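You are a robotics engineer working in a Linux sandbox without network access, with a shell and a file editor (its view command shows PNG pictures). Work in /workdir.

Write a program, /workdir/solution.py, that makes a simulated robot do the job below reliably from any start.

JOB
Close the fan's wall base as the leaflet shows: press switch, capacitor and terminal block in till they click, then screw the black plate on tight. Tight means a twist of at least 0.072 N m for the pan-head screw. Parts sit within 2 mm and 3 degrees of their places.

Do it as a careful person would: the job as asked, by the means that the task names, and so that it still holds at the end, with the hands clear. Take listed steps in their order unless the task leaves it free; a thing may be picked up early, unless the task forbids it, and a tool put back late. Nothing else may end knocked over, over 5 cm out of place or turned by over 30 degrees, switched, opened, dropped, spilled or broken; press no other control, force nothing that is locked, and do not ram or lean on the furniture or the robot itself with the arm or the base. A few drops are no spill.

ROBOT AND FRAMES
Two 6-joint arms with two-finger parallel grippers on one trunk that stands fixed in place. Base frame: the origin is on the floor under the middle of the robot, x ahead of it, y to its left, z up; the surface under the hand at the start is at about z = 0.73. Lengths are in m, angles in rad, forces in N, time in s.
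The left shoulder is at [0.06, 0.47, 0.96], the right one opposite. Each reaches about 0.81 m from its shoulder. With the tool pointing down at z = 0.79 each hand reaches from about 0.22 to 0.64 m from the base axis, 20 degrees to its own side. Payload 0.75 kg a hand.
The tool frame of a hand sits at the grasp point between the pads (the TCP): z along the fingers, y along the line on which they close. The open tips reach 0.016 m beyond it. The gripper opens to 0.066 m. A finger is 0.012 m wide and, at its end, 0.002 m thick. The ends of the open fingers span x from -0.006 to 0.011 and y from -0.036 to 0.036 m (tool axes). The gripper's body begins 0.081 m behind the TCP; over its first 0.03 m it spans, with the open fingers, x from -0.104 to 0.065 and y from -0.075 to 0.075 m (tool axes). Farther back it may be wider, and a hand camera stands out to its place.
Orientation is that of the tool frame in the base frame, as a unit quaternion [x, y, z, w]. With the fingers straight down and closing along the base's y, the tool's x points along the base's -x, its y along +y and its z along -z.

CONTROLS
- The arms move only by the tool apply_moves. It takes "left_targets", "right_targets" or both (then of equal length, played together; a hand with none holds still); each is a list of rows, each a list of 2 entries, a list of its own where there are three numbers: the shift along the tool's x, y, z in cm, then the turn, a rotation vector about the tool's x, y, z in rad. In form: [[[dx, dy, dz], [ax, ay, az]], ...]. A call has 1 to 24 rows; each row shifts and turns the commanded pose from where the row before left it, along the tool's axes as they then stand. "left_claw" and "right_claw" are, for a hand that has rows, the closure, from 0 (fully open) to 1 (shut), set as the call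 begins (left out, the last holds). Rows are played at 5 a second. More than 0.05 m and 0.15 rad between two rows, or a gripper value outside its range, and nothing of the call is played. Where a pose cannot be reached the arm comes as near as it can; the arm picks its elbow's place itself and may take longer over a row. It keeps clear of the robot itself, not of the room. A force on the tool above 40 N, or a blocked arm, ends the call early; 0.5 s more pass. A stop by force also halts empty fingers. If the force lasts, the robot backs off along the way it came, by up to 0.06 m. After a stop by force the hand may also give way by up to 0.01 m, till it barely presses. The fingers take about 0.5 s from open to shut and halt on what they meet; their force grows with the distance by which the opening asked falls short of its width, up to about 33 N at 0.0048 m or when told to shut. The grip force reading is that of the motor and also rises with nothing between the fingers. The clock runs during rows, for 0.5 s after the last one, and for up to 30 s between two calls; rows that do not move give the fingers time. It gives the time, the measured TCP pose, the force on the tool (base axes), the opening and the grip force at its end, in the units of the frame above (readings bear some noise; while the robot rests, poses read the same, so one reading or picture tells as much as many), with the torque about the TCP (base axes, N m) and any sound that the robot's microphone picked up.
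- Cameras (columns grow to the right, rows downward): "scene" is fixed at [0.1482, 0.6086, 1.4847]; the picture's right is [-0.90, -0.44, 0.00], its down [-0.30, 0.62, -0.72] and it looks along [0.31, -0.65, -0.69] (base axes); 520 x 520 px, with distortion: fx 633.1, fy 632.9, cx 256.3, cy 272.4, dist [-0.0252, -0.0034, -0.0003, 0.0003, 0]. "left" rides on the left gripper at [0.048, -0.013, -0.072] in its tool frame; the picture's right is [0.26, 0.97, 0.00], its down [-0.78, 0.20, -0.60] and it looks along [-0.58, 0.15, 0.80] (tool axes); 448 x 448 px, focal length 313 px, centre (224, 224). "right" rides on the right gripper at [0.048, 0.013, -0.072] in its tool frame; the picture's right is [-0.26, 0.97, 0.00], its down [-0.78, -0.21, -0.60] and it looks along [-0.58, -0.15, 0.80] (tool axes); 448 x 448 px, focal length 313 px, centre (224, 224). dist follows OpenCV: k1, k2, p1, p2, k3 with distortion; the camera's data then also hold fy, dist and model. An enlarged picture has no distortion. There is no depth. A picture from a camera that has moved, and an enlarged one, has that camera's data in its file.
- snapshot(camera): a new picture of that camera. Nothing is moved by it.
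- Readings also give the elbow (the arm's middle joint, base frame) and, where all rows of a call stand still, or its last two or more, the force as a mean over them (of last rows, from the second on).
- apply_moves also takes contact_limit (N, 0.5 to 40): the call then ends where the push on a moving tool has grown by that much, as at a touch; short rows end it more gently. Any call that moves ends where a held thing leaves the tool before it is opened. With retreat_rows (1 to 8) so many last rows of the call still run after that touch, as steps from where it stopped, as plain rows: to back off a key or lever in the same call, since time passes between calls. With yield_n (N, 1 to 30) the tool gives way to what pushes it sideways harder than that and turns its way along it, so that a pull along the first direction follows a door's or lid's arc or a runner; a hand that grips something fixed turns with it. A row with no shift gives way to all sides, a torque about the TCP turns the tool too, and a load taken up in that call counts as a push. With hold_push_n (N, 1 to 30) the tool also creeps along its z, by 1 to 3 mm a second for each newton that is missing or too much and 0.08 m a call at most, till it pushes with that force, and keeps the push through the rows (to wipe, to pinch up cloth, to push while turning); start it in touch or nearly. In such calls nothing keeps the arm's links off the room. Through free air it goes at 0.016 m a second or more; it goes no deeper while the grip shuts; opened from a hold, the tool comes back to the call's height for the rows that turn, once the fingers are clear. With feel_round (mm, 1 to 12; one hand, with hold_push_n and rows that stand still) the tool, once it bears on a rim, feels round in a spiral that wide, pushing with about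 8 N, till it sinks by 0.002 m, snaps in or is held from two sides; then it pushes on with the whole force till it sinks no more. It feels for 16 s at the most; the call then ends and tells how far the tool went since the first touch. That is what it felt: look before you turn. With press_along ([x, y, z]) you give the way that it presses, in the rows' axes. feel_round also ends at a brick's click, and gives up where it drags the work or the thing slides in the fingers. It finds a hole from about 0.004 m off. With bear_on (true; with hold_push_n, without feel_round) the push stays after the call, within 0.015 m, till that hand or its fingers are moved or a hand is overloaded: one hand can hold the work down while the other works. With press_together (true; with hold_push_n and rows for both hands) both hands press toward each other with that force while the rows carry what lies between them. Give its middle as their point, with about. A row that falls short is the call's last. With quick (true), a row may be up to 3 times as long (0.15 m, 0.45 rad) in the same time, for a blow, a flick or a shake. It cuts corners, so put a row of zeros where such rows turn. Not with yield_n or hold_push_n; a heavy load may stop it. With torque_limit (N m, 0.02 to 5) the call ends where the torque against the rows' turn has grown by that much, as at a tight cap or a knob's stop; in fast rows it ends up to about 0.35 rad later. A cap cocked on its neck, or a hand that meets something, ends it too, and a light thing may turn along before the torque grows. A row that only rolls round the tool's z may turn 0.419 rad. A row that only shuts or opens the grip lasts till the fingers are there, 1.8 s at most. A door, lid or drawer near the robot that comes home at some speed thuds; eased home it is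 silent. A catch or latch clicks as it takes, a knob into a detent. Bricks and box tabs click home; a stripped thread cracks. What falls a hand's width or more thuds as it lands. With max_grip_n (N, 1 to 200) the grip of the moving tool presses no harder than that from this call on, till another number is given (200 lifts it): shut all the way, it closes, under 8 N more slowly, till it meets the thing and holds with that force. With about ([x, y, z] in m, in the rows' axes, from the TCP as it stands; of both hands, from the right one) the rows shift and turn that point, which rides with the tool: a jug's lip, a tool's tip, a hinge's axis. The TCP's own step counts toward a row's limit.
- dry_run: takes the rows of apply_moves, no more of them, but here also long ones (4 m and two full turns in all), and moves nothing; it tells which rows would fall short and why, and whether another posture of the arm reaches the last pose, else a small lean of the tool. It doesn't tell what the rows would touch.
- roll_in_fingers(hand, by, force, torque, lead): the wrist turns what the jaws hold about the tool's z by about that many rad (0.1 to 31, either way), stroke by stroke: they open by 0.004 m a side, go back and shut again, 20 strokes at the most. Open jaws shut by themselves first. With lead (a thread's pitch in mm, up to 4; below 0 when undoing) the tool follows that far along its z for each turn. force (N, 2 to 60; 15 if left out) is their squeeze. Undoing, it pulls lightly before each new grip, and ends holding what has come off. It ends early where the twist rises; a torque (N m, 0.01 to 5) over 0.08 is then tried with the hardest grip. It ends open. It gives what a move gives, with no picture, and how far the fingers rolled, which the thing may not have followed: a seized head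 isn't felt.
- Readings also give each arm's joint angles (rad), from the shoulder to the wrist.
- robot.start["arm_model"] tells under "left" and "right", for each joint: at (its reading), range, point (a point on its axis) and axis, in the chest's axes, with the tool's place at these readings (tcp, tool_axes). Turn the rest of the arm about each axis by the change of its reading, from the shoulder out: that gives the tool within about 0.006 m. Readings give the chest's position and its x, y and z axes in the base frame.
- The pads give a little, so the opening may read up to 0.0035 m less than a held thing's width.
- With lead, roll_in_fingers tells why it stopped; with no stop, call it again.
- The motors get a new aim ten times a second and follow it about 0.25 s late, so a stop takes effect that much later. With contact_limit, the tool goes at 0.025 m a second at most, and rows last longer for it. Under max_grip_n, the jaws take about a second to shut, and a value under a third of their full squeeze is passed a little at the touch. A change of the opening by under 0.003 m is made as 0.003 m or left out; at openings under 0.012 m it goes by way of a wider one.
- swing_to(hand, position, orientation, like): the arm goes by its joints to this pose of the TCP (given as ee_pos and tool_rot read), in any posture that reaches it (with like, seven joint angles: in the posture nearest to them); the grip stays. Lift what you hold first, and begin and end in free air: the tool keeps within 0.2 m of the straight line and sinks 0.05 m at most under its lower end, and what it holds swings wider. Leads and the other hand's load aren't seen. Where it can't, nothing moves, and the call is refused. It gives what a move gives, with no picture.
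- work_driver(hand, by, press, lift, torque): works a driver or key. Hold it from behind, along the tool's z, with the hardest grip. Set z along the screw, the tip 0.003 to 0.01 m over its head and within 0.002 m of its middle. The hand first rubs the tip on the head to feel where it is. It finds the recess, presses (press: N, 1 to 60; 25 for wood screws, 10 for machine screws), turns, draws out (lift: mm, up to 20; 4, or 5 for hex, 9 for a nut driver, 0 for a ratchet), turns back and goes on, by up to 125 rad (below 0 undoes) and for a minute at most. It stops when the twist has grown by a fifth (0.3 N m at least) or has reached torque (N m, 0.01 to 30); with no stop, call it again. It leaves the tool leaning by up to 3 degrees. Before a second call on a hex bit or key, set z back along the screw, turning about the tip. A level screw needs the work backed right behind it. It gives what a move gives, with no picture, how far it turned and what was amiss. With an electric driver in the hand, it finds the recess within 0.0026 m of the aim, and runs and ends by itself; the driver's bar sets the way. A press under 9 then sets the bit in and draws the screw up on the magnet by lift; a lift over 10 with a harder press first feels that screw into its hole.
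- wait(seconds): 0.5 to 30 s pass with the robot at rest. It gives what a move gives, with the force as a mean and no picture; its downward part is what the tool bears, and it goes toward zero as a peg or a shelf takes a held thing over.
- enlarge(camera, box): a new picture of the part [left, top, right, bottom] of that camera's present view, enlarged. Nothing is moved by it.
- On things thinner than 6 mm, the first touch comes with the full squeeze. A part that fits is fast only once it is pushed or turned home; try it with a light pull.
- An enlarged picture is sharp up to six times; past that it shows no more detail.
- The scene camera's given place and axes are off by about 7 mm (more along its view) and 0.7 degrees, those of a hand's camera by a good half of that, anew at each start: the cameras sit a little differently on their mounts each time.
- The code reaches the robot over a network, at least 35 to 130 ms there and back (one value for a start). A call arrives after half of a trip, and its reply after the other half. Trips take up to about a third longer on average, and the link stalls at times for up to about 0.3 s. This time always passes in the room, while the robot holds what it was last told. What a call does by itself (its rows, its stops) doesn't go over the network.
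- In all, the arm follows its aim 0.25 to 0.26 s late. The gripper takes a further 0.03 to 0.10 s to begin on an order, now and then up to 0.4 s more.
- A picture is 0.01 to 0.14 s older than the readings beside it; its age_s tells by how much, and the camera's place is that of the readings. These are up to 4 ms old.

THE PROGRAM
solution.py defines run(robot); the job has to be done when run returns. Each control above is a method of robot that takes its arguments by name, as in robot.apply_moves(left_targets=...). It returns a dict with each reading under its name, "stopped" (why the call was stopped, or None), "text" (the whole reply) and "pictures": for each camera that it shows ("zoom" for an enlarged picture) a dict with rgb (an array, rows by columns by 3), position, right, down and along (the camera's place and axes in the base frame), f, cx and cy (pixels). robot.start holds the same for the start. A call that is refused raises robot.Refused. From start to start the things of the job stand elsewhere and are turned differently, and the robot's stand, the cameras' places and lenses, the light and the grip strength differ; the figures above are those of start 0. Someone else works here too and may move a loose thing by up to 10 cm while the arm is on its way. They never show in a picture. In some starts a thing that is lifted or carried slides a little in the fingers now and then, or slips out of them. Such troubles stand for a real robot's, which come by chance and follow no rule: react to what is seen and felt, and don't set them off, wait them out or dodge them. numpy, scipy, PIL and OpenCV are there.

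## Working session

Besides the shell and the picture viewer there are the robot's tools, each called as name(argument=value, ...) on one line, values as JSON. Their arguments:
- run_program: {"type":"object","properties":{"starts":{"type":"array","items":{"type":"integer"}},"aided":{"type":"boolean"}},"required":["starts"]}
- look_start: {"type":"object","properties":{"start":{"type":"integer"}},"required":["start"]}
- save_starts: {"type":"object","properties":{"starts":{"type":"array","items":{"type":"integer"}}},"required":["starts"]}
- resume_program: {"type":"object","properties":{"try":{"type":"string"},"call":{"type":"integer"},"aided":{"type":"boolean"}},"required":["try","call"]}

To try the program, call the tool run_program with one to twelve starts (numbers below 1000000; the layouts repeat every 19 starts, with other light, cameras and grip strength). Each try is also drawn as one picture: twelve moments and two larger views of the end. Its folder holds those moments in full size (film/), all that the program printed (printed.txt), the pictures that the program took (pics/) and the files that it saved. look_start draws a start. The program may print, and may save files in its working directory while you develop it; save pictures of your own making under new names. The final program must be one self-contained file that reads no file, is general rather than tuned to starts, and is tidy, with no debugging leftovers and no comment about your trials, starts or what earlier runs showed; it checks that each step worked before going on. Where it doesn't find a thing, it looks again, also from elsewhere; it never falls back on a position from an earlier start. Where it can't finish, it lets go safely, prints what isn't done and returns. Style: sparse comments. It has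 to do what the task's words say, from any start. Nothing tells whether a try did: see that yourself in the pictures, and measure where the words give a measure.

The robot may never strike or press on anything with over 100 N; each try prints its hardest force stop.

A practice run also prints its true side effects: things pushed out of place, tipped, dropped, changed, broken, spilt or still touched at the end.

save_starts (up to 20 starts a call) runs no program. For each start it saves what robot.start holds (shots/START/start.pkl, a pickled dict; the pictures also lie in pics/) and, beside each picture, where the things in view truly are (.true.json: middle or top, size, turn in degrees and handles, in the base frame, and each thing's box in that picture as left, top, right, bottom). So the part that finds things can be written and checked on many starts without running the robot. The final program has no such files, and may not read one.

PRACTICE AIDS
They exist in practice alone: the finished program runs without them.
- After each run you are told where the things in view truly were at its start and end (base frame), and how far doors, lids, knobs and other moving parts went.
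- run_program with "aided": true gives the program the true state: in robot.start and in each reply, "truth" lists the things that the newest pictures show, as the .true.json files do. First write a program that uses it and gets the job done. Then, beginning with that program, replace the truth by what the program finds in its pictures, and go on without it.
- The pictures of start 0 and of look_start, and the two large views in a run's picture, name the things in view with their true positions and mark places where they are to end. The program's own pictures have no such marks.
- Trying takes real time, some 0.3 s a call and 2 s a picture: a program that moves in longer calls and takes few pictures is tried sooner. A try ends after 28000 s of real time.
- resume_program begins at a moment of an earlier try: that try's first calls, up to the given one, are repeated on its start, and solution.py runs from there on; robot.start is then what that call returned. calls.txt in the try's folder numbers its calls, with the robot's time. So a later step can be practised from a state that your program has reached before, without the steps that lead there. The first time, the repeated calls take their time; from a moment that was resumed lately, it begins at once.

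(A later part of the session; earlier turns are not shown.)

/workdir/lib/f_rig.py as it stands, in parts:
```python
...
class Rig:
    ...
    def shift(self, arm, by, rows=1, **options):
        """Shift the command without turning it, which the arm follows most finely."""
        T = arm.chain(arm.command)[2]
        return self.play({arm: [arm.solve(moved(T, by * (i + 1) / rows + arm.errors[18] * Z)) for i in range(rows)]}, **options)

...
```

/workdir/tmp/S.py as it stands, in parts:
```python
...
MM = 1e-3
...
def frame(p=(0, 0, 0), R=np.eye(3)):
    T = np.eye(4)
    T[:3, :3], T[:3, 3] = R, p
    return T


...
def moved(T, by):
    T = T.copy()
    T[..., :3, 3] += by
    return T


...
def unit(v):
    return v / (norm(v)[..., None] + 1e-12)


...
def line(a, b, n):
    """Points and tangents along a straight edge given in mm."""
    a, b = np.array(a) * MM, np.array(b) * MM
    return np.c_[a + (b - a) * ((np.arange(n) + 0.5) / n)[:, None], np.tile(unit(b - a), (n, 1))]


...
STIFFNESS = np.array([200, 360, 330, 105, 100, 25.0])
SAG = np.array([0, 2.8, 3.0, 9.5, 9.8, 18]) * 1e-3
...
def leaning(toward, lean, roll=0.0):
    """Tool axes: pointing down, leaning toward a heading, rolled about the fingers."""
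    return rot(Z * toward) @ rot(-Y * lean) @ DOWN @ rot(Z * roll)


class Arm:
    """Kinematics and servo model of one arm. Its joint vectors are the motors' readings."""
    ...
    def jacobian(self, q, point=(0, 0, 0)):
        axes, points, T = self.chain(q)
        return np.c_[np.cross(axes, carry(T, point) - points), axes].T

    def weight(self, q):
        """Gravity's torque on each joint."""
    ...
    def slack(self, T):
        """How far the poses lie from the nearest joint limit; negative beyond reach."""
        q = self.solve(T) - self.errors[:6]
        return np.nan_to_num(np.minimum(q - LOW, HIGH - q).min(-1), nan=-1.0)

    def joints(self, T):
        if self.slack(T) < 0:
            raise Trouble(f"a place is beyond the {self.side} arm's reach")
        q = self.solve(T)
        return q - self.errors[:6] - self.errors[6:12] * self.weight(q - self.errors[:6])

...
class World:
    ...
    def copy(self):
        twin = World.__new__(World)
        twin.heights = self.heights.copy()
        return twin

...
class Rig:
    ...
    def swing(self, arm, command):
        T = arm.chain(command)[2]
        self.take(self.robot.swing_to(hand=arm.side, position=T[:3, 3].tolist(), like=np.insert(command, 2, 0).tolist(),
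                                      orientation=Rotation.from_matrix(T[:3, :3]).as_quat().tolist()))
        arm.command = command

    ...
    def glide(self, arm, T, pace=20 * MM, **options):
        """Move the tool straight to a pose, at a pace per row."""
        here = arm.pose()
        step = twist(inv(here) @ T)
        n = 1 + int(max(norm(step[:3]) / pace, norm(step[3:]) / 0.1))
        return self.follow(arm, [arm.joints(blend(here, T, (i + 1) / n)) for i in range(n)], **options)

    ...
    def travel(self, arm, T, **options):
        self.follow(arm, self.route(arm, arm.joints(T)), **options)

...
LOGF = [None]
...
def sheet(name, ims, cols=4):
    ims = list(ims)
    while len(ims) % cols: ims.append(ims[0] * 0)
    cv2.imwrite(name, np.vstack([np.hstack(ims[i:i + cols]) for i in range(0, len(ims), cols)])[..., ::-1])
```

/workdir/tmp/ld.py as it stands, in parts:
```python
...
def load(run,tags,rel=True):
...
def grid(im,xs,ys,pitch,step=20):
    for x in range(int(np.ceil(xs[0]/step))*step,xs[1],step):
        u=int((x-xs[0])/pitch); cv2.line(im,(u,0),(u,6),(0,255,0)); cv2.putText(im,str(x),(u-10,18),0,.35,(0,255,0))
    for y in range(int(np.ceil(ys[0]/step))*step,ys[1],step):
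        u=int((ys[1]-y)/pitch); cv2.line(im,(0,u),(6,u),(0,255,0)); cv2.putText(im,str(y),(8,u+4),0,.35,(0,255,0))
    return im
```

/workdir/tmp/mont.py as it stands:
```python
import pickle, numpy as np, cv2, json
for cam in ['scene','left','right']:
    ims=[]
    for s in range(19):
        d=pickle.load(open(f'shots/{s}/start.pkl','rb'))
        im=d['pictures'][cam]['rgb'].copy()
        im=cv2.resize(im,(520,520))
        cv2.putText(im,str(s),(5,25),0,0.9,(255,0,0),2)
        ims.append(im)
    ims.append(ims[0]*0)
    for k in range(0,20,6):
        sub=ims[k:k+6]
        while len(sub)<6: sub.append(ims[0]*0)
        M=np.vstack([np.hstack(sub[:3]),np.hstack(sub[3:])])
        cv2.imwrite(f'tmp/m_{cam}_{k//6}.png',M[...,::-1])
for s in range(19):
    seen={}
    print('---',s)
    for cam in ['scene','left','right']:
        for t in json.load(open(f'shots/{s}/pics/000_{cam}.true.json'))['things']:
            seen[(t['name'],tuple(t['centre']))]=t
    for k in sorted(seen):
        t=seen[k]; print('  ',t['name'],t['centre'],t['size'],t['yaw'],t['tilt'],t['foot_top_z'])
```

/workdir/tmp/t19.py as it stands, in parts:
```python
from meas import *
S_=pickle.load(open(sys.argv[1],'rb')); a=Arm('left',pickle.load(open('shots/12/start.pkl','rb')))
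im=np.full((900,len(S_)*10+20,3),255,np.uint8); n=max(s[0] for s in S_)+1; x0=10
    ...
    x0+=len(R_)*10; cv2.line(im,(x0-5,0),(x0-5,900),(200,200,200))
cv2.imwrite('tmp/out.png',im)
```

```bash
cd /workdir; cat lib/c_vision.py lib/d_things.py lib/e_world.py
```

```text
# Pictures

def sample(image, uv):
    flat = np.asarray(uv, np.float32).reshape(-1, 2)
    grid = np.vstack([flat, np.zeros((512 - len(flat) % 512, 2), np.float32)]).reshape(-1, 512, 2)
    values = cv2.remap(image, grid, None, cv2.INTER_LINEAR, borderMode=cv2.BORDER_REPLICATE)
    return values.reshape((-1,) + image.shape[2:])[:len(flat)].reshape(uv.shape[:-1] + image.shape[2:])


def blur(image, sigma):
    return cv2.GaussianBlur(image, (0, 0), sigma)


def finger_sections(gap, side):
    """Corners of a finger's cross-sections, from its tip to its root, in the tool's frame."""
    sections = ((15.4, -1.2, 8.6, 0, 2.4), (-25, -16, 16.8, 4, 19.8), (-42, -22, 21, 6, 27), (-50, -25, 27, 6.5, 29),
                (-58, -27, 28, 7, 30), (-81, -24, 22, 8, 32))
    return np.array([box((x0, x1), side * (np.array((y0, y1)) + gap / 2 / MM), (z,)) for z, x0, x1, y0, y1 in sections])


TONES = {
    "light": lambda r, g, b, level: (b / level) ** 1.3,
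    "dark": lambda r, g, b, level: -((r + g + b) / 3 / level) ** 1.3,
    "grey": lambda r, g, b, level: np.clip(np.log((b + 12) / (r + 12)), -0.45, -0.05) * 2.5,
    "yellow": lambda r, g, b, level: (r + g - 2.8 * b) / 2 / level,
    "blue": lambda r, g, b, level: (b - r) / level,
}


class View:
    """A picture with its camera's pose."""

    def __init__(self, picture, pose, white=1.0):
        self.rgb = picture["rgb"].astype(np.float32) / white
        self.size = len(self.rgb)
        self.f = picture["f"]
        self.centre = np.array([picture["cx"], picture["cy"]]) - 0.5
        self.pose = pose
        self.hidden = np.zeros(self.rgb.shape[:2], np.uint8)
        self.tones = {}

    def tone(self, name):
        if name not in self.tones:
            self.tones[name] = TONES[name](*cv2.split(blur(self.rgb, 0.8)), blur(self.rgb.mean(2), 9) + 15)
        return self.tones[name]

    def local(self, points):
        return (points - self.pose[:3, 3]) @ self.pose[:3, :3]

    def project(self, points):
        v = self.local(points)
        return self.centre + self.f * v[..., :2] / np.maximum(v[..., 2:], 0.004)

    def scale(self, point):
        """Pixels per metre at a point."""
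        return self.f / max(self.local(point)[2], 0.01)

    def rays(self, uv):
        v = (np.asarray(uv) - self.centre) / self.f
        return np.concatenate([v, np.ones(v.shape[:-1] + (1,))], -1) @ self.pose[:3, :3].T

    def on_level(self, uv, z):
        rays = self.rays(uv)
        return self.pose[:3, 3] + rays * (z - self.pose[2, 3]) / np.minimum(rays[..., 2:], -1e-3)

    def mask(self, solids, grow=0):
        mask = np.zeros_like(self.hidden)
        for corners in solids:
            uv = np.clip(self.project(corners), -2e4, 2e4)
            cv2.fillConvexPoly(mask, cv2.convexHull(np.round(uv * 8).astype(np.int32)), 1, shift=3)
        if grow >= 1:
            mask = cv2.dilate(mask, cv2.getStructuringElement(cv2.MORPH_ELLIPSE, (2 * int(grow) + 1,) * 2))
        return mask

    def hide_fingers(self, tool, gap, margin):
        pieces = [carry(tool, s[i:i + 2].reshape(-1, 3))
                  for s in (finger_sections(gap, -1), finger_sections(gap, 1)) for i in range(4)]
        self.hidden = self.mask(pieces, 2 + min(margin * self.f / 0.09, 25))

    def shows(self, uv, border=1):
        inside = (uv.min(-1) >= border) & (uv.max(-1) < self.size - 1 - border)
        u = np.clip(uv, 0, self.size - 1).astype(int)
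        return inside & (self.hidden[u[..., 1], u[..., 0]] == 0)

    def find_edges(self, points, tangents, tone, reach):
        """Where, across each edge, the tone rises most toward its left; with normals and strengths."""
        uv = self.project(points)
        along = unit(self.project(points + 1e-4 * tangents) - uv)
        normal = np.c_[along[:, 1], -along[:, 0]]
        steps = np.linspace(-reach - 1, reach + 1, int(min(4 * reach, 40)) + 5)
        across = uv[:, None] + normal[:, None] * steps[:, None]
        profile = sum(sample(self.tone(tone), across + k * along[:, None]) for k in (-1.2, 0, 1.2)) / 3
        spacing = steps[1] - steps[0]
        rise, steps = (profile[:, 2:] - profile[:, :-2]) / (2 * spacing), steps[1:-1]
        peaks = (rise[:, 1:-1] >= rise[:, 2:]) & (rise[:, 1:-1] >= rise[:, :-2])
        k = np.argmax(peaks * rise[:, 1:-1] * np.exp(-0.5 * (steps[1:-1] / reach) ** 2), 1) + 1
        i = np.arange(len(k))
        a, b, c = rise[i, k - 1], rise[i, k], rise[i, k + 1]
        offset = steps[k] + spacing * np.clip(0.5 * (a - c) / np.minimum(a - 2 * b + c, -1e-9), -1, 1)
        found = uv + normal * offset[:, None]
        return found, normal, b * peaks[i, k - 1] * self.shows(found)


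def fit(edges, views, T, spread, reaches, guess=None, floor=0.025):
    """Fit a model's pose to the edges in some views.

    edges(view, T) lists (tone, points and tangents in the model's frame); spread is the covariance of T, as a twist
    in that frame; reaches are the search widths in m. Gives the pose, its information and the share of edges met.
    """
    first, prior = T, np.linalg.inv(spread)
    T = T if guess is None else guess
    information, share = np.zeros((6, 6)), 0.0
    for reach in reaches:
        matches, total = [], 0
        for view in views:
            for tone, E in edges(view, T):
                E = E[view.shows(view.project(carry(T, E[:, :3])), 3)]
                if len(E):
                    points = carry(T, E[:, :3])
                    pixels = max(1.5, reach * view.scale(points.mean(0)))
                    found, normal, strength = view.find_edges(points, E[:, 3:] @ T[:3, :3].T, tone, pixels)
                    ok = strength > floor
                    matches.append((view, E[ok, :3], found[ok], normal[ok], pixels))
                    total += len(E)
        if total < 8:
            return T, np.zeros((6, 6)), 0.0
        for _ in range(3):
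            information, gradient, met = np.zeros((6, 6)), np.zeros(6), 0
            for view, P, found, normal, pixels in matches:
                v = view.local(carry(T, P))
                miss = ((view.centre + view.f * v[:, :2] / v[:, 2:] - found) * normal).sum(1)
                pull = np.c_[normal, -(normal * v[:, :2]).sum(1) / v[:, 2]] * view.f / v[:, 2:]
                pull = pull @ view.pose[:3, :3].T @ T[:3, :3]
                J = np.c_[pull, np.cross(P, pull)]
                weight = 1 / (1 + (3 * miss / pixels) ** 2) ** 1.5 / (0.5 * pixels) ** 2
                information += J.T @ (J * weight[:, None])
                gradient += J.T @ (miss * weight)
                met += (abs(miss) < 0.6 * pixels).sum()
            T = T @ from_twist(-np.linalg.solve(information + prior, gradient + prior @ twist(inv(first) @ T)))
        share = met / total
    return T, information, share


def spread_of(shift, turn):
    return np.diag(np.r_[np.ones(3) * shift, np.ones(3) * turn] ** 2)


def finger_edges(gap):
    edges = []
    for side in (-1, 1):
        corners = np.array([(16.8, 19.7, -25), (8.8, 2.9, 14.2), (7.6, -0.1, 15.35), (-0.2, -0.1, 15.4),
                            (-1.85, 0.1, 13.6), (-23.2, 6.13, -45)])
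        corners = (corners + Y * gap / 2 / MM) * (1, side, 1)
        E = np.vstack([line(corners[0], corners[1], 24), line(corners[2], corners[3], 12), line(corners[4], corners[5], 36)])
        edges.append(E if side > 0 else reverse(E))
    return np.vstack(edges)


def match_fingers(view, edges):
    """The shift of the tool under which its fingers' outline lies best on a view's edges."""
    tone = blur(view.tone("dark"), 1.5)
    steps = np.arange(-9, 9.1, 0.9) * MM
    shifts = np.array(list(itertools.product(steps, repeat=3)))
    uv = view.project(edges[::2, :3] + shifts[:, None])
    along = unit(view.project(edges[::2, :3] + 1e-4 * edges[::2, 3:]) - view.project(edges[::2, :3]))
    normal = 2 * np.c_[along[:, 1], -along[:, 0]]
    rise = np.clip(sample(tone, uv + normal) - sample(tone, uv - normal), -0.3, 0.3)
    return frame(shifts[np.argmax((rise * view.shows(uv)).sum(1))])


def silhouette(view, T, solids, spacing=5):
    """Outline edges of a union of convex solids, in the model's frame."""
    hulls = []
    for corners in solids:
        uv = view.project(carry(T, corners))
        order = cv2.convexHull(uv.astype(np.float32), clockwise=True, returnPoints=False)[:, 0]
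        hulls.append((corners[order], uv[order]))
    edges = []
    for i, (corners, uv) in enumerate(hulls):
        run = np.r_[0, np.cumsum(norm(np.roll(uv, -1, 0) - uv))]
        at = np.arange(spacing / 2, min(run[-1], 4000), spacing)
        k = np.searchsorted(run, at) - 1
        side = (np.roll(corners, -1, 0) - corners)[k]
        points = corners[k] + side * ((at - run[k]) / (run[k + 1] - run[k]))[:, None]
        seen, keep = view.project(carry(T, points)), np.ones(len(at), bool)
        for _, other in hulls[:i] + hulls[i + 1:]:
            along = unit(np.roll(other, -1, 0) - other)
            keep &= ((seen[:, None] - other) * np.c_[along[:, 1], -along[:, 0]]).sum(-1).min(1) < -1
        edges.append(np.c_[points, unit(side)][keep])
    return np.vstack(edges)


def overhead(view, centre, half, pitch):
    """Pixels of a view under a level square grid: rows run along y, columns along x."""
    steps = np.arange(-half, half + pitch / 2, pitch)
    points = np.stack(np.broadcast_arrays(steps[None], steps[:, None], 0.0), -1) + centre
    return points, view.project(points)


def match_level(view, solids, tone, poses, top, window, pitch=2 * MM):
    """Slide each pose level through a window; gives the one whose outline lies best on edges, and its score."""
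    best, half, n = (0.0, poses[0]), window + 0.17, int(window / pitch)
    for z in {round(T[2, 3], 4) for T in poses}:
        centre = np.r_[poses[0][:2, 3], z + top]
        points, uv = overhead(view, centre, half, pitch)
        image = blur(sample(view.tone(tone), uv), 1.2)
        seen = cv2.erode(view.shows(uv).astype(np.uint8), np.ones((5, 5)))
        slope = np.stack(np.gradient(image)[::-1], -1) * seen[..., None]
        slope /= norm(slope)[..., None] + 0.04
        for T in (T for T in poses if round(T[2, 3], 4) == z):
            E = silhouette(view, T, solids, 8 * MM * view.scale(centre))
            a, b = (view.on_level(view.project(carry(T, E[:, :3] + k * E[:, 3:])), centre[2]) for k in (0, MM))
            cells = np.clip(np.round((a - points[0, 0])[:, :2] / pitch), n, len(image) - n - 1).astype(int)
            inward = unit(np.cross(Z, b - a))[:, :2].astype(np.float32)
            score = sum(slope[v - n:v + n + 1, u - n:u + n + 1] @ w for (u, v), w in zip(cells, inward)) / len(E)
            v, u = np.unravel_index(score.argmax(), score.shape)
            if score.max() > best[0]:
                best = score.max(), moved(T, np.array([u - n, v - n, 0]) * pitch)
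    return best[1], best[0]
# The things of the job. The housing's frame lies on the table under the middle of its rim, y toward the wide end.

RIM, BOSS_TOP, SEAT_FLOOR = 62, 57, 30
BOSSES = ((-43, 92), (43, 92), (-22, -98), (22, -98))


def pear(inset, z, n=1):
    """Edges along the housing's outline, inset by some mm."""
    wide, narrow = np.array([0, 60.5, z]), np.array([0, -84.5, z])
    slant = np.arcsin(24 / 145)
    right, left, R, r = heading(-slant), heading(np.pi + slant), 68 - inset, 44 - inset
    return np.vstack([arc(wide, R, 30 * n, -slant, np.pi + slant), line(wide + R * left, narrow + r * left, 18 * n),
                      arc(narrow, r, 18 * n, np.pi + slant, 2 * np.pi - slant),
                      line(narrow + r * right, wide + R * right, 18 * n)])


SHELL = np.vstack([pear(0, RIM)[:, :3], pear(2, 19)[:, :3]])


def open_housing_edges():
    edges = [pear(0, RIM, 2)]
    for x, y in BOSSES:
        edges += [arc(np.array([x, y, BOSS_TOP]), 6.5, 16), reverse(arc(np.array([x, y, BOSS_TOP]), 4, 14))]
    for y, offset in ((60.5, 11.5), (6, 12.5), (-48, 14.5)):
        edges += [reverse(oblong(0, y + side * offset, SEAT_FLOOR, 3, 3, 3)) for side in (-1, 1)]
    return np.vstack(edges)


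def find_shell(view, expected, spread, unsure):
    """A rough pose of the housing from its outline."""
    turns = np.arange(-2.5, 2.6, 0.25 if spread[5, 5] > 0.01 else 0.5) * min(np.sqrt(spread[5, 5]), 0.15)
    lifts = np.arange(-2, 3) * min(np.sqrt(spread[2, 2]), 0.012)
    guess = expected
    for window in (min(3 * unsure + 0.01, 0.2), 0.012):
        poses = [flat_frame(*guess[:2, 3], yaw_of(expected) + a, TABLE + z) for a in turns for z in lifts]
        guess, _ = match_level(view, [SHELL], "grey", poses, RIM * MM, window)
    return fit(lambda v, T: [("grey", silhouette(v, T, [SHELL]))], [view], expected, spread, np.array([7, 5, 3]) * MM, guess)[0]


BOARD_TOP, STRIP_TOP, STAND_TOP = 9, 19, 29
PLANK = box((-95, 95), (-445, 415), (0, BOARD_TOP))
STRIP = box((-18, 8), (182.5, 327.5), (BOARD_TOP, STRIP_TOP))
STAND = box((42, 68), (177, 203), (BOARD_TOP, STAND_TOP))
STAND_HOLE = np.array([55, 190, STAND_TOP])


def board_edges(view, T):
    """The board's upper edges that face away from the camera, and the holes in its fixtures."""
    rim = oblong(0, -15, BOARD_TOP, 95, 430, 70)
    rim = rim[(np.cross(Z, rim[:, 3:]) * (carry(inv(T), view.pose[:3, 3]) - rim[:, :3])).sum(1) > 0]
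    holes = [arc(np.array([-5, 195 + 40 * i, STRIP_TOP]), 2.6, 10) for i in range(4)] + [arc(STAND_HOLE, 3.9, 12)]
    return [("light", rim[abs(rim[:, 1]) > 0.15]), ("dark", np.vstack(holes))]
# What stands in the way

def hull_points(corners, spacing):
    """Points on the faces of a box."""
    low, high = corners.min(0), corners.max(0)
    grid = np.array(list(itertools.product(*(np.linspace(a, b, 2 + int((b - a) / spacing)) for a, b in zip(low, high)))))
    return grid[(np.isclose(grid, low) | np.isclose(grid, high)).any(1)]


def finger_points(gap):
    """Points on the fingers' ends, and on the rest of them."""
    ends, rest = [], []
    for side in (-1, 1):
        sections = finger_sections(gap, side)
        rings = np.concatenate([sections, (sections[:, [0, 1, 3, 2]] + sections[:, [1, 3, 2, 0]]) / 2], 1)
        ends += list(np.linspace(rings[0], rings[1], 12))
        rest += list(rings[1:]) + list((rings[1:-1] + rings[2:]) / 2)
    return np.vstack(ends), np.vstack(rest)


GRIPPER = (box((-27, 20), (-75, 75), (-81, -112)), box((-104, -58), (-32, 32), (-90, -135)),
           box((40, 64), (-24, 24), (-70, -92)))
BODY = np.vstack([hull_points(corners, 0.016) for corners in GRIPPER])
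BULK = np.vstack([*GRIPPER, box((4,), (-25, 25), (10, -35))])


class World:
    """A map of heights over the table."""

    ORIGIN, CELLS = np.array([0.0, -0.8]), (1600, 1000)

    def __init__(self):
        self.heights = np.full(self.CELLS, TABLE, np.float32)
        self.add(box((0, 185), (-600, 600), (855,)))
        self.finish()

    def copy(self):
        twin = World.__new__(World)
        twin.heights = self.heights.copy()
        return twin

    def cells(self, points):
        return (points[..., :2] - self.ORIGIN) / MM

    def add(self, corners, wall=0):
        """Raise the map to the top of a convex solid, or of a wall of some mm along its outline."""
        uv = self.cells(corners)
        low = np.clip(uv.min(0) - wall - 2, 0, None).astype(int)
        patch = self.heights[low[1]:max(int(uv[:, 1].max()) + wall + 3, 0), low[0]:max(int(uv[:, 0].max()) + wall + 3, 0)]
        if patch.size:
            mask, hull = np.zeros(patch.shape, np.uint8), cv2.convexHull(np.round((uv - low) * 8).astype(np.int32))
            if wall:
                cv2.polylines(mask, [hull], True, 1, wall - 1, shift=3)
            else:
                cv2.fillConvexPoly(mask, hull, 1, shift=3)
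            patch[mask > 0] = np.maximum(patch[mask > 0], corners[:, 2].max())

    def finish(self):
        self.near, self.wide = (cv2.dilate(self.heights, np.ones((n, n), np.uint8)) for n in (3, 13))
        return self

    def level(self, points, heights=None):
        uv = np.clip(self.cells(points) + 0.5, 0, np.array(self.CELLS[::-1]) - 1).astype(int)
        return (self.heights if heights is None else heights)[uv[..., 1], uv[..., 0]]

    def above(self, points, wide=False):
        return points[..., 2] - self.level(points, self.wide if wide else self.near)

    def room(self, tools, gap):
        """The height of the gripper over the map at these poses; its body counts as some mm lower."""
        ends, rest = finger_points(gap)
        return np.minimum(self.above(carry(tools, ends)).min(1),
                          self.above(carry(tools, np.vstack([rest, BODY])), True).min(1) - 4 * MM)

    def sees(self, view, points):
        """Which points the map leaves in a camera's sight."""
        sight = points[:, None] + unit(view.pose[:3, 3] - points)[:, None] * np.arange(3, 90, 2)[:, None] * MM
        return (sight[..., 2] > self.level(sight) - 0.5 * MM).all(1)
```

```bash
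cd /workdir; cat lib/f_rig.py lib/z_dev.py
```

```text
# The robot: moving, looking, and calibrating both arms on the housing

ARM_SPREAD = np.r_[0.025, 0.02, 0.03, 0.05, 0.035, 0.07, 0, 0.001, 0.001, 0.004, 0.004, 0.01,
                   np.full(3, 0.3 * MM), np.full(3, 0.003), 1.5 * MM]
JITTER = np.repeat([[0.4 * MM, 0.0015, 0.1 * MM, 0.002], [0.4 * MM, 0.0015, 0.1 * MM, 0.0003]], 3, 1)
HOUSING, BOARD = 0, 1


class Shot:
    """The pictures that a hand's camera takes from one place."""

    def __init__(self, robot, arm):
        self.robot, self.arm, self.q, self.gap = robot, arm, arm.q.copy(), arm.gap
        self.tool = arm.pose()
        self.views = []

    def add(self, picture):
        view = View(picture, self.tool @ self.arm.lens(), self.arm.white)
        view.hide_fingers(self.tool, self.gap, 0.7 * MM)
        self.views.append(view)
        return view

    def whole(self):
        return self.add(self.robot.snapshot(camera=self.arm.side)["pictures"][self.arm.side])

    def zoom(self, point, radius):
        v = carry(inv(self.tool @ self.arm.lens()), point)
        f = self.robot.start["pictures"][self.arm.side]["f"] / max(v[2], 0.02)
        half = int(np.clip(radius * f, 38, 224))
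        left, top = (int(c) for c in np.clip(224 + f * v[:2] - half, 0, 448 - 2 * half))
        reply = self.robot.enlarge(camera=self.arm.side, box=[left, top, left + 2 * half, top + 2 * half])
        return self.add(reply["pictures"]["zoom"])

    def place(self, tool):
        self.tool = tool
        for view in self.views:
            view.pose = tool @ self.arm.lens()


class Rig:
    def __init__(self, robot):
        self.robot = robot
        self.left, self.right = self.arms = Arm("left", robot.start), Arm("right", robot.start)
        self.places = np.array([(0.5, -0.1, 0.0)] * 2)
        self.doubt = np.diag(np.r_[ARM_SPREAD, ARM_SPREAD, np.zeros(6)] ** 2)
        self.unsettle(0.1, 0.2, MM)
        self.world = World()
        self.heard = ""

    @property
    def housing(self):
        return flat_frame(*self.places[HOUSING])

    @property
    def board(self):
        return flat_frame(*self.places[BOARD])

    def other(self, arm):
        return self.right if arm is self.left else self.left

    def take(self, reply):
        for arm in self.arms:
            arm.read(reply)
        self.heard += reply["text"]
        return reply

    def swing(self, arm, command):
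        T = arm.chain(command)[2]
        self.take(self.robot.swing_to(hand=arm.side, position=T[:3, 3].tolist(), like=np.insert(command, 2, 0).tolist(),
                                      orientation=Rotation.from_matrix(T[:3, :3]).as_quat().tolist()))
        arm.command = command

    def play(self, paths, gap=None, rest=0, **options):
        """Run the arms' commands through lists of joint vectors, all of one length."""
        rows = {arm: [] for arm in paths}
        for commands in zip(*paths.values()):
            steps = [twist(inv(arm.chain(arm.command)[2]) @ arm.chain(c)[2]) for arm, c in zip(paths, commands)]
            n = 1 + int(max(max(norm(s[:3]) / 0.04, norm(s[3:]) / 0.12) for s in steps))
            for arm, command in zip(paths, commands):
                poses = [arm.chain(c)[2] for c in np.linspace(arm.command, command, n + 1)]
                rows[arm] += [(twist(inv(a) @ b).reshape(2, 3) * [[100], [1]]).tolist() for a, b in zip(poses, poses[1:])]
                arm.command = command
        for arm in paths:
            rows[arm] += [[[0, 0, 0], [0, 0, 0]]] * rest
            if gap is not None:
                options[arm.side + "_claw"] = float(np.clip(1 - gap / WIDEST, 0, 1))
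        for i in range(0, len(rows[arm]), 24):
            reply = self.take(self.robot.apply_moves(**{a.side + "_targets": r[i:i + 24] for a, r in rows.items()}, **options))
            if reply["stopped"]:
                for arm in paths:
                    self.swing(arm, arm.aim(arm.q, np.zeros(6)))
                raise Trouble(f"a move was stopped: {reply['stopped']}")
        return reply

    @staticmethod
    def commands(arm, course):
        """Commands that lead an arm along a course of readings, and the way each joint goes last."""
        commands, way, mark = [], np.zeros(6), arm.q.copy()
        for q in course:
            going = abs(q - mark) > 0.0008
            way, mark = np.where(going, np.sign(q - mark), way), np.where(going, q, mark)
            commands.append(np.where(way != 0, arm.aim(q, way), arm.command))
        return commands, way

    def follow(self, arm, course, free=True, **options):
        commands, way = self.commands(arm, course)
        reply = self.play({arm: commands}, **options)
        if free:
            arm.learn(course[-1], way)
        return reply

    def glide(self, arm, T, pace=20 * MM, **options):
        """Move the tool straight to a pose, at a pace per row."""
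        here = arm.pose()
        step = twist(inv(here) @ T)
        n = 1 + int(max(norm(step[:3]) / pace, norm(step[3:]) / 0.1))
        return self.follow(arm, [arm.joints(blend(here, T, (i + 1) / n)) for i in range(n)], **options)

    def shift(self, arm, by, rows=1, **options):
        """Shift the command without turning it, which the arm follows most finely."""
        T = arm.chain(arm.command)[2]
        return self.play({arm: [arm.solve(moved(T, by * (i + 1) / rows + arm.errors[18] * Z)) for i in range(rows)]}, **options)

    def jaws(self, arm, gap, **options):
        return self.play({arm: [arm.command]}, gap=gap, rest=2, **options)

    def find_lens(self, arm, shots):
        """Place a hand's camera on its gripper by the outline of the fingers."""
        views = [View(picture, arm.mount) for picture, _ in shots]
        edges = {view: [("dark", finger_edges(gap))] for view, (_, gap) in zip(views, shots)}
        guess = match_fingers(views[0], edges[views[0]][0][1])
        T, _, share = fit(lambda view, _: edges[view], views, np.eye(4), spread_of(3 * MM, 0.007),
                          np.array([2, 1.5, 1, 0.6, 0.4, 0.3]) * MM, guess)
        log("lens", arm.side, twist(T) * 1000, share)  # dbg
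        if share > 0.55:
            arm.mount = inv(T) @ arm.mount
        return share > 0.55

    def state(self):
        return np.r_[self.left.errors, self.right.errors, self.places.ravel()]

    def sighted(self, shot, which, x):
        """A thing's pose in a shot's camera under a state; its slope by the state, and the scatter about it."""
        first = 19 * self.arms.index(shot.arm)
        own = np.r_[first:first + 19, np.arange(3) + 38 + 3 * which]
        middle = frame(Z * 0.05 * (which == HOUSING))

        def seen(v):
            camera = shot.arm.pose(shot.q, v[:19]) @ from_twist(v[22:28]) @ shot.arm.lens(v[:19])
            return inv(camera) @ flat_frame(*v[19:22]) @ middle @ from_twist(v[28:]) @ inv(middle)

        v = np.r_[x[own], np.zeros(12)]
        T, J = seen(v), np.zeros((6, len(x)))
        slope = np.array([twist(inv(T) @ seen(v + d)) for d in np.eye(len(v)) * 1e-4]).T / 1e-4
        J[:, own] = slope[:, :22]
        return T, J, slope[:, 22:] * JITTER[which] ** 2 @ slope[:, 22:].T

    def register(self, shot, edges, which=HOUSING):
        """Fit the housing or the board in a shot, and correct its place and the arm's model. Tells if it was seen."""
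        shot.place(shot.arm.pose(shot.q))
        _, J, scatter = self.sighted(shot, which, self.state())
        expected, spread = flat_frame(*self.places[which]), J @ self.doubt @ J.T + scatter
        unsure = np.sqrt(np.trace(spread[:2, :2]) + 0.01 * spread[5, 5])
        guess = find_shell(shot.views[0], expected, spread, unsure) if which == HOUSING and unsure > 4 * MM else None
        reaches = [r * MM for r in (7, 5, 4, 3, 2.5, 2, 1.5, 1, 0.7, 0.5) if r * MM < 3 * unsure + MM]
        T, information, share = fit(edges, shot.views, expected, spread, reaches, guess)
        surprise = twist(inv(expected) @ T)
        odd = np.sqrt(surprise @ np.linalg.solve(spread, surprise))
        log("register", shot.arm.side, which, "unsure %.1f share %.2f odd %.1f" % (unsure / MM, share, odd))  # dbg
        if share < 0.5 or odd > 7:
            return False
        noise = np.linalg.inv(information + np.eye(6))
        self.sightings.append((shot, which, inv(shot.views[0].pose) @ T, noise))
        self.adjust()
        shot.place(flat_frame(*self.places[which]) @ inv(T) @ shot.tool)
        if len(self.sightings) > 14:
            self.unsettle(0, 0)
        return True

    def adjust(self):
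        """Solve for the arms' errors and the places from the sightings since the things last moved."""
        x0, doubt = self.prior
        x = self.state()
        for _ in range(3):
            slopes, misses, noises = [], [], []
            for shot, which, seen, noise in self.sightings:
                T, J, scatter = self.sighted(shot, which, x)
                slopes.append(J)
                misses.append(twist(inv(T) @ seen))
                noises.append(noise + scatter)
            J = np.vstack(slopes)
            gain = doubt @ J.T @ np.linalg.inv(J @ doubt @ J.T + block_diag(*noises))
            step = x0 + gain @ (np.concatenate(misses) + J @ (x - x0)) - x
            x = x + step
            if abs(step).max() < 0.003:
                break
        self.left.errors, self.right.errors, self.places = x[:19], x[19:38], x[38:].reshape(2, 3)
        self.doubt = doubt - gain @ J @ doubt

    def unsettle(self, shift, turn, play=0.0):
        """Allow for the board having slid with the housing, and for the housing's play in its cradle."""
        self.doubt = (self.doubt + self.doubt.T) / 2
        self.doubt[38:, 38:] += np.kron(np.ones((2, 2)), np.diag([shift, shift, turn]) ** 2)
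        self.doubt[38:41, 38:41] += np.diag([play, play, play / 0.1]) ** 2
        self.prior, self.sightings = (self.state(), self.doubt), []

    def clearance(self, arm, q):
        """The room between an arm at these readings and all else."""
        other = self.other(arm)
        T = arm.pose(q)
        own, others = (np.vstack([a.limbs(j), carry(a.pose(j), BULK)]) for a, j in ((arm, q), (other, other.q)))
        room = [self.world.room(T[None], arm.gap)[0], self.world.above(own[:LIMB_POINTS], True).min() - 0.04,
                norm(own[:, None] - others).min() - 0.07]
        if arm.held is not None:
            room.append(self.world.above(carry(T, arm.held), True).min())
        return min(room)

    def route(self, arm, goal):
        """A course of readings to a goal, raised at the shoulder where it has to be."""
        n = 5 + int(abs(goal - arm.q).max() / 0.1)
        share = np.arange(1, n + 1) / n
        ends = self.clearance(arm, arm.q), self.clearance(arm, goal)
        needed = np.minimum(0.025, np.minimum(ends[0] + 0.04 * share, ends[1] + 0.04 * (1 - share)) - 2 * MM)
        direct = arm.q + share[:, None] * (goal - arm.q)
        for rise in (0, 0.08, 0.16, 0.3, 0.5):
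            lift = rise * np.eye(6)[1]
            if all(self.clearance(arm, q - lift) >= need for q, need in zip(direct, needed)):
                return list(direct) if rise == 0 else [arm.q - lift, *(direct - lift), goal - lift / 2, goal]
        raise Trouble(f"the {arm.side} arm finds no free way")

    def travel(self, arm, T, **options):
        self.follow(arm, self.route(arm, arm.joints(T)), **options)

    def park(self, arm):
        self.travel(arm, frame((0.34, -0.4 * arm.sign, 0.99), leaning(0.25 * arm.sign, 0)))

    def vantage(self, arm, target, distance, side=(0, 0, 1), roll=None, avoid=(), pixel=(215, 190)):
        """A tool pose from which the camera sees a target from about the given side, and not along earlier sights."""
        sights = np.array([-Z] + [heading(a) * np.sin(b) - Z * np.cos(b)
                                  for b in np.arange(10, 71, 10) * DEG for a in np.arange(0, 360, 20) * DEG])
        rolls = np.arange(0, 360, 15) * DEG
        sights, rolls = np.repeat(sights, len(rolls), 0), np.tile(rolls, len(sights))
        right = unit(np.cross(sights, np.c_[np.cos(rolls), np.sin(rolls), 0 * rolls]))
        T = np.tile(np.eye(4), (len(sights), 1, 1))
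        T[:, :3, :3] = np.stack([right, np.cross(sights, right), sights], -1)
        T[:, :3, 3] = target - distance * sights
        T = T @ from_twist(np.array([0, 0, 0, pixel[1] - 224, 224 - pixel[0], 0]) / 313) @ inv(arm.lens())
        slack, q = arm.slack(T), arm.solve(T)
        cost = angle(-sights, np.array(side, float)) + 0.05 * np.nan_to_num(abs(q - arm.q).sum(1)) - np.minimum(slack, 0.25)
        if roll is not None:
            cost += 0.5 * abs(wrap(rolls - roll))
        for sight in avoid:
            cost += 2 * np.maximum(0, 0.6 - angle(sights, sight))
        for k in np.argsort(cost + 100 * (slack < 0.08))[:400]:
            if slack[k] >= 0.08 and self.clearance(arm, q[k] - arm.errors[:6]) > 0.02:
                return T[k]
        raise Trouble(f"the {arm.side} camera cannot be brought to look")

    def look(self, arm, target, distance, **wishes):
        self.travel(arm, self.vantage(arm, target, distance, **wishes), gap=None if arm.held is not None else WIDEST, rest=2)
        return Shot(self.robot, arm)
import os, pickle, sys, time
np.set_printoptions(suppress=True, linewidth=200, precision=2)
LOGF = [None]
def log(*a):
    print(*[round(float(x), 3) if isinstance(x, (float, np.floating)) else x for x in a], file=LOGF[0] or sys.stdout, flush=True)
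def overlay(view, points=(), k=1.5, im=None, col=(255, 0, 0)):
    if im is None: im = cv2.resize(np.clip(view.rgb, 0, 255).astype(np.uint8), None, fx=k, fy=k, interpolation=cv2.INTER_CUBIC)
    if len(points):
        for u, v in (view.project(points) + .5) * k - .5:
            if 0 <= u < im.shape[1] - 1 and 0 <= v < im.shape[0] - 1: cv2.circle(im, (int(u * 8), int(v * 8)), 9, col, -1, cv2.LINE_AA, 3)
    return im
def sheet(name, ims, cols=4):
    ims = list(ims)
    while len(ims) % cols: ims.append(ims[0] * 0)
    cv2.imwrite(name, np.vstack([np.hstack(ims[i:i + cols]) for i in range(0, len(ims), cols)])[..., ::-1])
```

```bash
cd /workdir; cat tmp/x1.py; echo ------; cat tmp/x2.py; echo -----; cat mk.py; cat tmp/ld.py; cat mont.py; ls runs/011_start0 runs/011_start0/pics | head -50
```

```text
def run(robot):
    LOGF[0]=open('out.txt','w'); rig=Rig(robot); L=[]; E=open_housing_edges()
    def edges(v,T): return [('light',E)]
    def keep(s,tag):
        L.append(dict(tag=tag,side=s.arm.side,q=s.q,gap=s.gap,tool=s.tool,views=[dict(rgb=v.rgb.astype(np.uint8),f=v.f,cx=v.centre[0]+.5,cy=v.centre[1]+.5,pose=v.pose) for v in s.views],places=rig.places.copy(),mount=s.arm.mount,errors=s.arm.errors))
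    for a in rig.arms:
        rig.find_lens(a,[(robot.start['pictures'][a.side],a.gap)])
        rig.swing(a,a.joints(frame((0.34, -0.4 * a.sign, 0.99), leaning(0.25 * a.sign, 0))))
    def world():
        rig.world=World(); H=rig.housing
        rig.world.add(carry(H,box((-130,130),(-450,450),(65,))))
        for z in range(20,280,20): rig.world.add(carry(H,box((95+.3*z,400),(-300,280),(z,))))
        rig.world.finish()
    world()
    for a in (rig.right,rig.left):
        for d,side,roll in ((.36,(0,0,1),None),(.27,(0,0,1),a.sign*1.57),(.24,(-.5,0,1),0),(.24,(0,-.5*a.sign,1),-a.sign*1.57),(.22,(-.5,-.5*a.sign,1),3.14),(.2,(0,0,1),None)):
            s=rig.look(a,carry(rig.housing,(0,0,.05)),d,side=side,roll=roll); s.whole(); s.zoom(carry(rig.housing,(0,0,.05)),.12)
            rig.register(s,edges); keep(s,'cal'); world()
        log(rig.places,a.errors*1000,a.trim*1000)
        if a is rig.right:
            for y in (-.22,-.33):
                for side in ((0,0,1),(-.6,0,1)):
                    P=carry(rig.housing,(0,y,.015)); s=rig.look(a,P,.24,side=side); s.whole(); s.zoom(P,.08); keep(s,'plate')
        else:
            for x,y in ((0,.14),(.04,.2),(0,.28),(-.04,.34)):
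                for side in ((0,0,1),(-.9,0,1),(0,.9,1),(.3,-.3,1)):
                    P=carry(rig.housing,(x,y,.015)); s=rig.look(a,P,.2,side=side); s.whole(); s.zoom(P,.06); keep(s,'parts')
        rig.park(a)
    pickle.dump(L,open('log.pkl','wb'))
------
def run(robot):
    LOGF[0]=open('out.txt','w'); rig=Rig(robot); S=[]; rng=np.random.default_rng(1)
    for a in rig.arms: rig.swing(a,a.joints(frame((0.34, -0.4 * a.sign, 0.99), leaning(0.25 * a.sign, 0))))
    a=rig.left
    for i in range(10):
        T=frame(np.array((.36,.1,.82))+rng.uniform(-.03,.03,3),leaning(rng.uniform(-1.4,-.3),(0,.65)[i%2])); rig.travel(a,moved(T,Z*.04))
        rig.glide(a,moved(T,Z*.008),pace=.008); goal=carry(T,TIP); o=[]; gain=(.3,.3,.6,.6,1)[i//2]
        for k in range(16):
            want=goal+Z*min(8,max(0,14-k)*.8)*MM; e=want-carry(a.pose(),TIP); o.append(e*1000)
            d=e*gain-Z*.8*MM*(4<=k<14); rig.shift(a,d*min(1,2*MM/norm(d)))
            S.append((i,k,a.command.copy(),a.q.copy(),want))
        o=np.array(o); log(i,gain,' '.join('%.1f'%x for x in norm(o[:,:2])),'| z',' '.join('%.1f'%x for x in o[::3,2]))
    pickle.dump(S,open('ramp.pkl','wb'))
-----
"""mk.py [--final] [extra files]: concatenates lib/[a-y]_*.py (+extras) into solution.py (or OUT=...)"""
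import sys,glob,re,os
args=sys.argv[1:]; final='--final' in args; args=[a for a in args if a!='--final']
files=sorted(glob.glob('/workdir/lib/[a-y]_*.py'))+([] if final else ['/workdir/lib/z_dev.py'])+args
out='\n'.join(open(f).read().rstrip('\n')+'\n\n' for f in files)
if final: out=''.join(l for l in out.splitlines(True) if not l.rstrip().endswith('# dbg'))
open(os.environ.get('OUT','/workdir/solution.py'),'w').write(out.rstrip('\n')+'\n')
from meas import *
def load(run,tags,rel=True):
    out=[]
    for d in pickle.load(open(f'/workdir/runs/{run}/log.pkl','rb')):
        if d['tag'] in tags:
            vs=[View(p,p['pose']) for p in d['views']]
            for v in vs:
                v.hide_fingers(d['tool'],d['gap'],.001)
                if rel: v.pose=inv(flat_frame(*d['places'][0]))@v.pose
            out.append(vs)
    return out
def grid(im,xs,ys,pitch,step=20):
    for x in range(int(np.ceil(xs[0]/step))*step,xs[1],step):
        u=int((x-xs[0])/pitch); cv2.line(im,(u,0),(u,6),(0,255,0)); cv2.putText(im,str(x),(u-10,18),0,.35,(0,255,0))
    for y in range(int(np.ceil(ys[0]/step))*step,ys[1],step):
        u=int((ys[1]-y)/pitch); cv2.line(im,(0,u),(6,u),(0,255,0)); cv2.putText(im,str(y),(8,u+4),0,.35,(0,255,0))
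    return im
import sys,cv2,numpy as np,glob
# mont.py run out cols scale ids...
run,out,cols,sc=sys.argv[1],sys.argv[2],int(sys.argv[3]),float(sys.argv[4])
d=glob.glob(f'/workdir/runs/{run}*')[0]
ims=[]
for i in sys.argv[5:]:
    for f in sorted(glob.glob(f'{d}/pics/{int(i):03d}_*.png')):
        im=cv2.resize(cv2.imread(f),(int(448*sc),int(448*sc)),interpolation=cv2.INTER_CUBIC if sc>=1 else cv2.INTER_AREA)
        cv2.putText(im,i,(3,16),0,0.55,(0,0,255),1); ims.append(im)
while len(ims)%cols: ims.append(ims[0]*0)
cv2.imwrite(f'/workdir/tmp/{out}.png',np.vstack([np.hstack(ims[i:i+cols]) for i in range(0,len(ims),cols)]))
runs/011_start0:
calls.txt
film
film.png
log.pkl
out.txt
pics
printed.txt
solution.py

runs/011_start0/pics:
000_left.json
000_left.png
000_right.json
000_right.png
000_scene.json
000_scene.png
006_right.json
006_right.png
007_zoom.json
007_zoom.png
009_right.json
009_right.png
010_zoom.json
010_zoom.png
018_right.json
018_right.png
019_zoom.json
019_zoom.png
022_right.json
022_right.png
023_zoom.json
023_zoom.png
025_right.json
025_right.png
026_zoom.json
026_zoom.png
029_right.json
029_right.png
030_zoom.json
030_zoom.png
032_right.json
032_right.png
033_zoom.json
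033_zoom.png
036_right.json
036_right.png
037_zoom.json
037_zoom.png
039_right.json
```

View /workdir/start0/pics/000_scene.png

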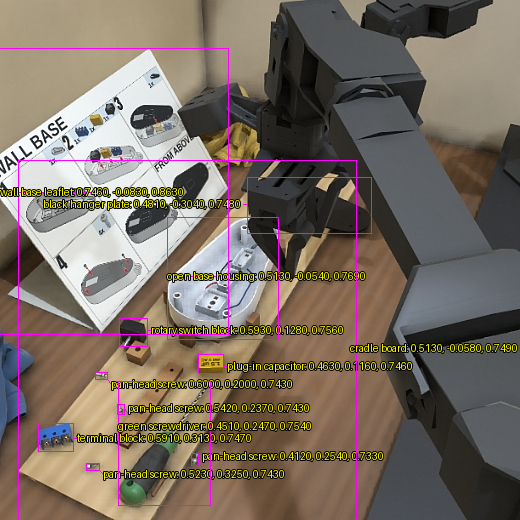

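```bash
cd /workdir
cat > tmp/x2.py <<'E'
def run(robot):
    LOGF[0]=open('out.txt','w'); rig=Rig(robot); S=[]; rng=np.random.default_rng(1)
    for a in rig.arms: rig.swing(a,a.joints(frame((0.34, -0.4 * a.sign, 0.99), leaning(0.25 * a.sign, 0))))
    a=rig.left; i=0
    while i<6:
        T=frame(np.array((.40,.08,.86))+rng.uniform(-.03,.03,3)*(1,3,.3),leaning(rng.uniform(-2.6,.6),(0,.65)[i%2],np.pi*(i%4==1)))
        if a.slack(T)<.15 or a.slack(moved(T,Z*.04))<.1: continue
        rig.travel(a,moved(T,Z*.04)); r=rig.glide(a,T,pace=.008,rest=2)
        S.append((i,a.command.copy(),a.q.copy(),np.r_[r['left_contact_force'],r['left_ft_torque']],r['time']))
        for k in range(6):
            d=unit(rng.normal(size=3))*rng.choice([.5,1,2])*MM
            for j in range(8):
                r=rig.shift(a,d,rest=2*(k%2))
                S.append((i,a.command.copy(),a.q.copy(),np.r_[r['left_contact_force'],r['left_ft_torque']],r['time']))
        i+=1
    pickle.dump(S,open('ramp.pkl','wb'))
E
python mk.py tmp/x2.py; OUT=tmp/S.py python mk.py; head -20 tmp/meas.py
```

```text
import sys; sys.path.insert(0,'/workdir/tmp')
from S import *
def pfit(model,p,views,reaches=(2,1.5,1,.7,.5,.4,.3),floor=.02,T=np.eye(4),prior=3.):
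    """model(p,view)->[(tone,E)] ; p dict of mm params"""
    keys=list(p); x=np.array([p[k] for k in keys],float); x0=x.copy()
    for r in reaches:
        A=np.eye(len(x))/prior**2; b=(x-x0)/prior**2; n=0;tot=0;ss=0
        for v in views:
            M=model(dict(zip(keys,x)),v); D=[model(dict(zip(keys,x+d)),v) for d in np.eye(len(x))*.01]
            for i,(tone,E) in enumerate(M):
                if not len(E): continue
                P=carry(T,E[:,:3]); uv=v.project(P); vis=v.shows(uv,4)
                if not vis.any(): continue
                px=max(1.5,r*MM*v.scale(P.mean(0)))
                f,nn,s=v.find_edges(P,E[:,3:]@T[:3,:3].T,tone,px); ok=vis&(s>floor)
                miss=((uv-f)*nn).sum(1); J=np.array([((v.project(carry(T,d[i][1][:,:3]))-uv)*nn).sum(1)/.01 for d in D]).T
                w=ok/(1+(3*miss/px)**2)**1.5/(.5*px)**2
                A+=J.T@(J*w[:,None]); b+=J.T@(miss*w); n+=(ok&(abs(miss)<.6*px)).sum(); tot+=vis.sum()
        x=x-np.linalg.solve(A,b)
    print({k:round(float(a),2) for k,a in zip(keys,x)},'share %.2f'%(n/max(tot,1)))
```

run_program(starts=[12], aided=true)

```text
start 12: the program ran to its end; ended at 320 s after 304 calls; force stops 0; side effects: none; picture: runs/016_start12/film.png
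truly, at the start (base frame, m): black hanger plate middle [0.563, -0.353, 0.748], turned -90.0 degrees; rotary switch block middle [0.599, 0.154, 0.761], turned 50.0 degrees; plug-in capacitor middle [0.651, 0.237, 0.746], turned 73.0 degrees; terminal block middle [0.553, 0.341, 0.747], turned 9.0 degrees; pan-head screw middle [0.478, 0.106, 0.742], turned -168.0 degrees; pan-head screw middle [0.661, 0.09, 0.738], turned 21.0 degrees; pan-head screw middle [0.63, 0.307, 0.742], turned -28.0 degrees; pan-head screw middle [0.53, 0.123, 0.742], turned -171.0 degrees; green screwdriver middle [0.501, 0.247, 0.754], turned -90.0 degrees; open base housing middle [0.563, -0.054, 0.769], turned -90.0 degrees; cradle board middle [0.563, -0.058, 0.749], turned -90.0 degrees
truly, at the end (base frame, m): black hanger plate middle [0.563, -0.353, 0.748], turned -90.0 degrees; rotary switch block middle [0.599, 0.154, 0.761], turned 50.0 degrees; plug-in capacitor middle [0.651, 0.237, 0.746], turned 73.0 degrees; terminal block middle [0.553, 0.341, 0.747], turned 9.0 degrees; pan-head screw middle [0.478, 0.106, 0.742], turned -168.0 degrees; pan-head screw middle [0.661, 0.09, 0.738], turned 21.0 degrees; pan-head screw middle [0.63, 0.307, 0.742], turned -28.0 degrees; pan-head screw middle [0.53, 0.123, 0.742], turned -171.0 degrees; open base housing middle [0.563, -0.054, 0.769], turned -90.0 degrees; cradle board middle [0.563, -0.058, 0.749], turned -90.0 degrees; green screwdriver middle [0.501, 0.247, 0.754], turned -90.0 degrees
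```

```bash
cd /workdir; cat > tmp/t20.py <<'E'
import sys; sys.path.insert(0,'/workdir/tmp')
from S import *
import matplotlib; matplotlib.use('Agg'); import matplotlib.pyplot as plt
S=pickle.load(open(sys.argv[1],'rb')); a=Arm('left',pickle.load(open('shots/12/start.pkl','rb')))
fig,ax=plt.subplots(6,3,figsize=(15,13))
for col,i in enumerate(eval(sys.argv[2])):
    s=[x for x in S if x[0]==i]; c=np.array([x[1] for x in s]); q=np.array([x[2] for x in s]); L=np.array([a.jacobian(x[2]).T@x[3]/STIFFNESS for x in s])
    for j in range(6):
        ax[j,col].plot((c-c[0])[:,j]*1e3,'b.-',lw=.5); ax[j,col].plot((q-q[0])[:,j]*1e3,'k.-'); ax[j,col].plot((q-c)[:,j]*1e3-SAG[j]*a.weight(q[0])[j]*1e3,'g',lw=1); ax[j,col].plot(L[:,j]*1e3,'r',lw=1); ax[j,col].grid()
plt.tight_layout(); plt.savefig('tmp/out.png',dpi=80)
E
python tmp/t20.py runs/016_start12/ramp.pkl 0,1,3
```

```text
Traceback (most recent call last):
  File "/workdir/tmp/t20.py", line 3, in <module>
    import matplotlib; matplotlib.use('Agg'); import matplotlib.pyplot as plt
    ^^^^^^^^^^^^^^^^^
ModuleNotFoundError: No module named 'matplotlib'
```

```bash
cd /workdir; cat >> tmp/meas.py <<'E'
def plot(series,w=400,h=150,title='',step=None):
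    """series: list of (y or (x,y),colour)"""
    im=np.full((h,w,3),255,np.uint8); S=[(s if isinstance(s,tuple) else (np.arange(len(s)),s),c) for s,c in series]
    x0,x1=min(s[0].min() for s,_ in S),max(s[0].max() for s,_ in S); y0,y1=min(s[1].min() for s,_ in S),max(s[1].max() for s,_ in S)
    step=step or 10**np.floor(np.log10((y1-y0+1e-9)/1.5))
    f=lambda x,y:np.c_[30+(x-x0)/(x1-x0+1e-9)*(w-35),h-6-(y-y0)/(y1-y0+1e-9)*(h-12)]
    for y in np.arange(np.ceil(y0/step),y1/step)*step:
        v=int(f(np.array([x0]),np.array([y]))[0,1]); cv2.line(im,(28,v),(w,v),(215,)*3); cv2.putText(im,'%g'%round(y,4),(0,v+3),0,.32,(0,0,0))
    for (x,y),c in S: cv2.polylines(im,[(f(x,y)*8).astype(np.int32)],False,c,1,cv2.LINE_AA,3)
    cv2.putText(im,title,(40,12),0,.4,(0,0,0)); return im
E
cat > tmp/t20.py <<'E'
from meas import *
S=pickle.load(open(sys.argv[1],'rb')); a=Arm('left',pickle.load(open('shots/12/start.pkl','rb')))
ims=[]
for j in range(6):
  for col,i in enumerate(eval(sys.argv[2])):
    s=[x for x in S if x[0]==i]; c=np.array([x[1] for x in s]); q=np.array([x[2] for x in s]); L=np.array([a.jacobian(x[2]).T@x[3]/STIFFNESS for x in s])
    ims.append(plot([((c-c[0])[:,j]*1e3,(0,0,255)),((q-q[0])[:,j]*1e3,(0,0,0)),((q-c)[:,j]*1e3-SAG[j]*a.weight(q[0])[j]*1e3,(0,170,0)),(L[:,j]*1e3,(255,0,0))],title='j%d'%(j+1),step=10,h=170))
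sheet('tmp/out.png',ims,3)
E
python tmp/t20.py runs/016_start12/ramp.pkl 0,1,3 && echo ok
```

```text
ok
```

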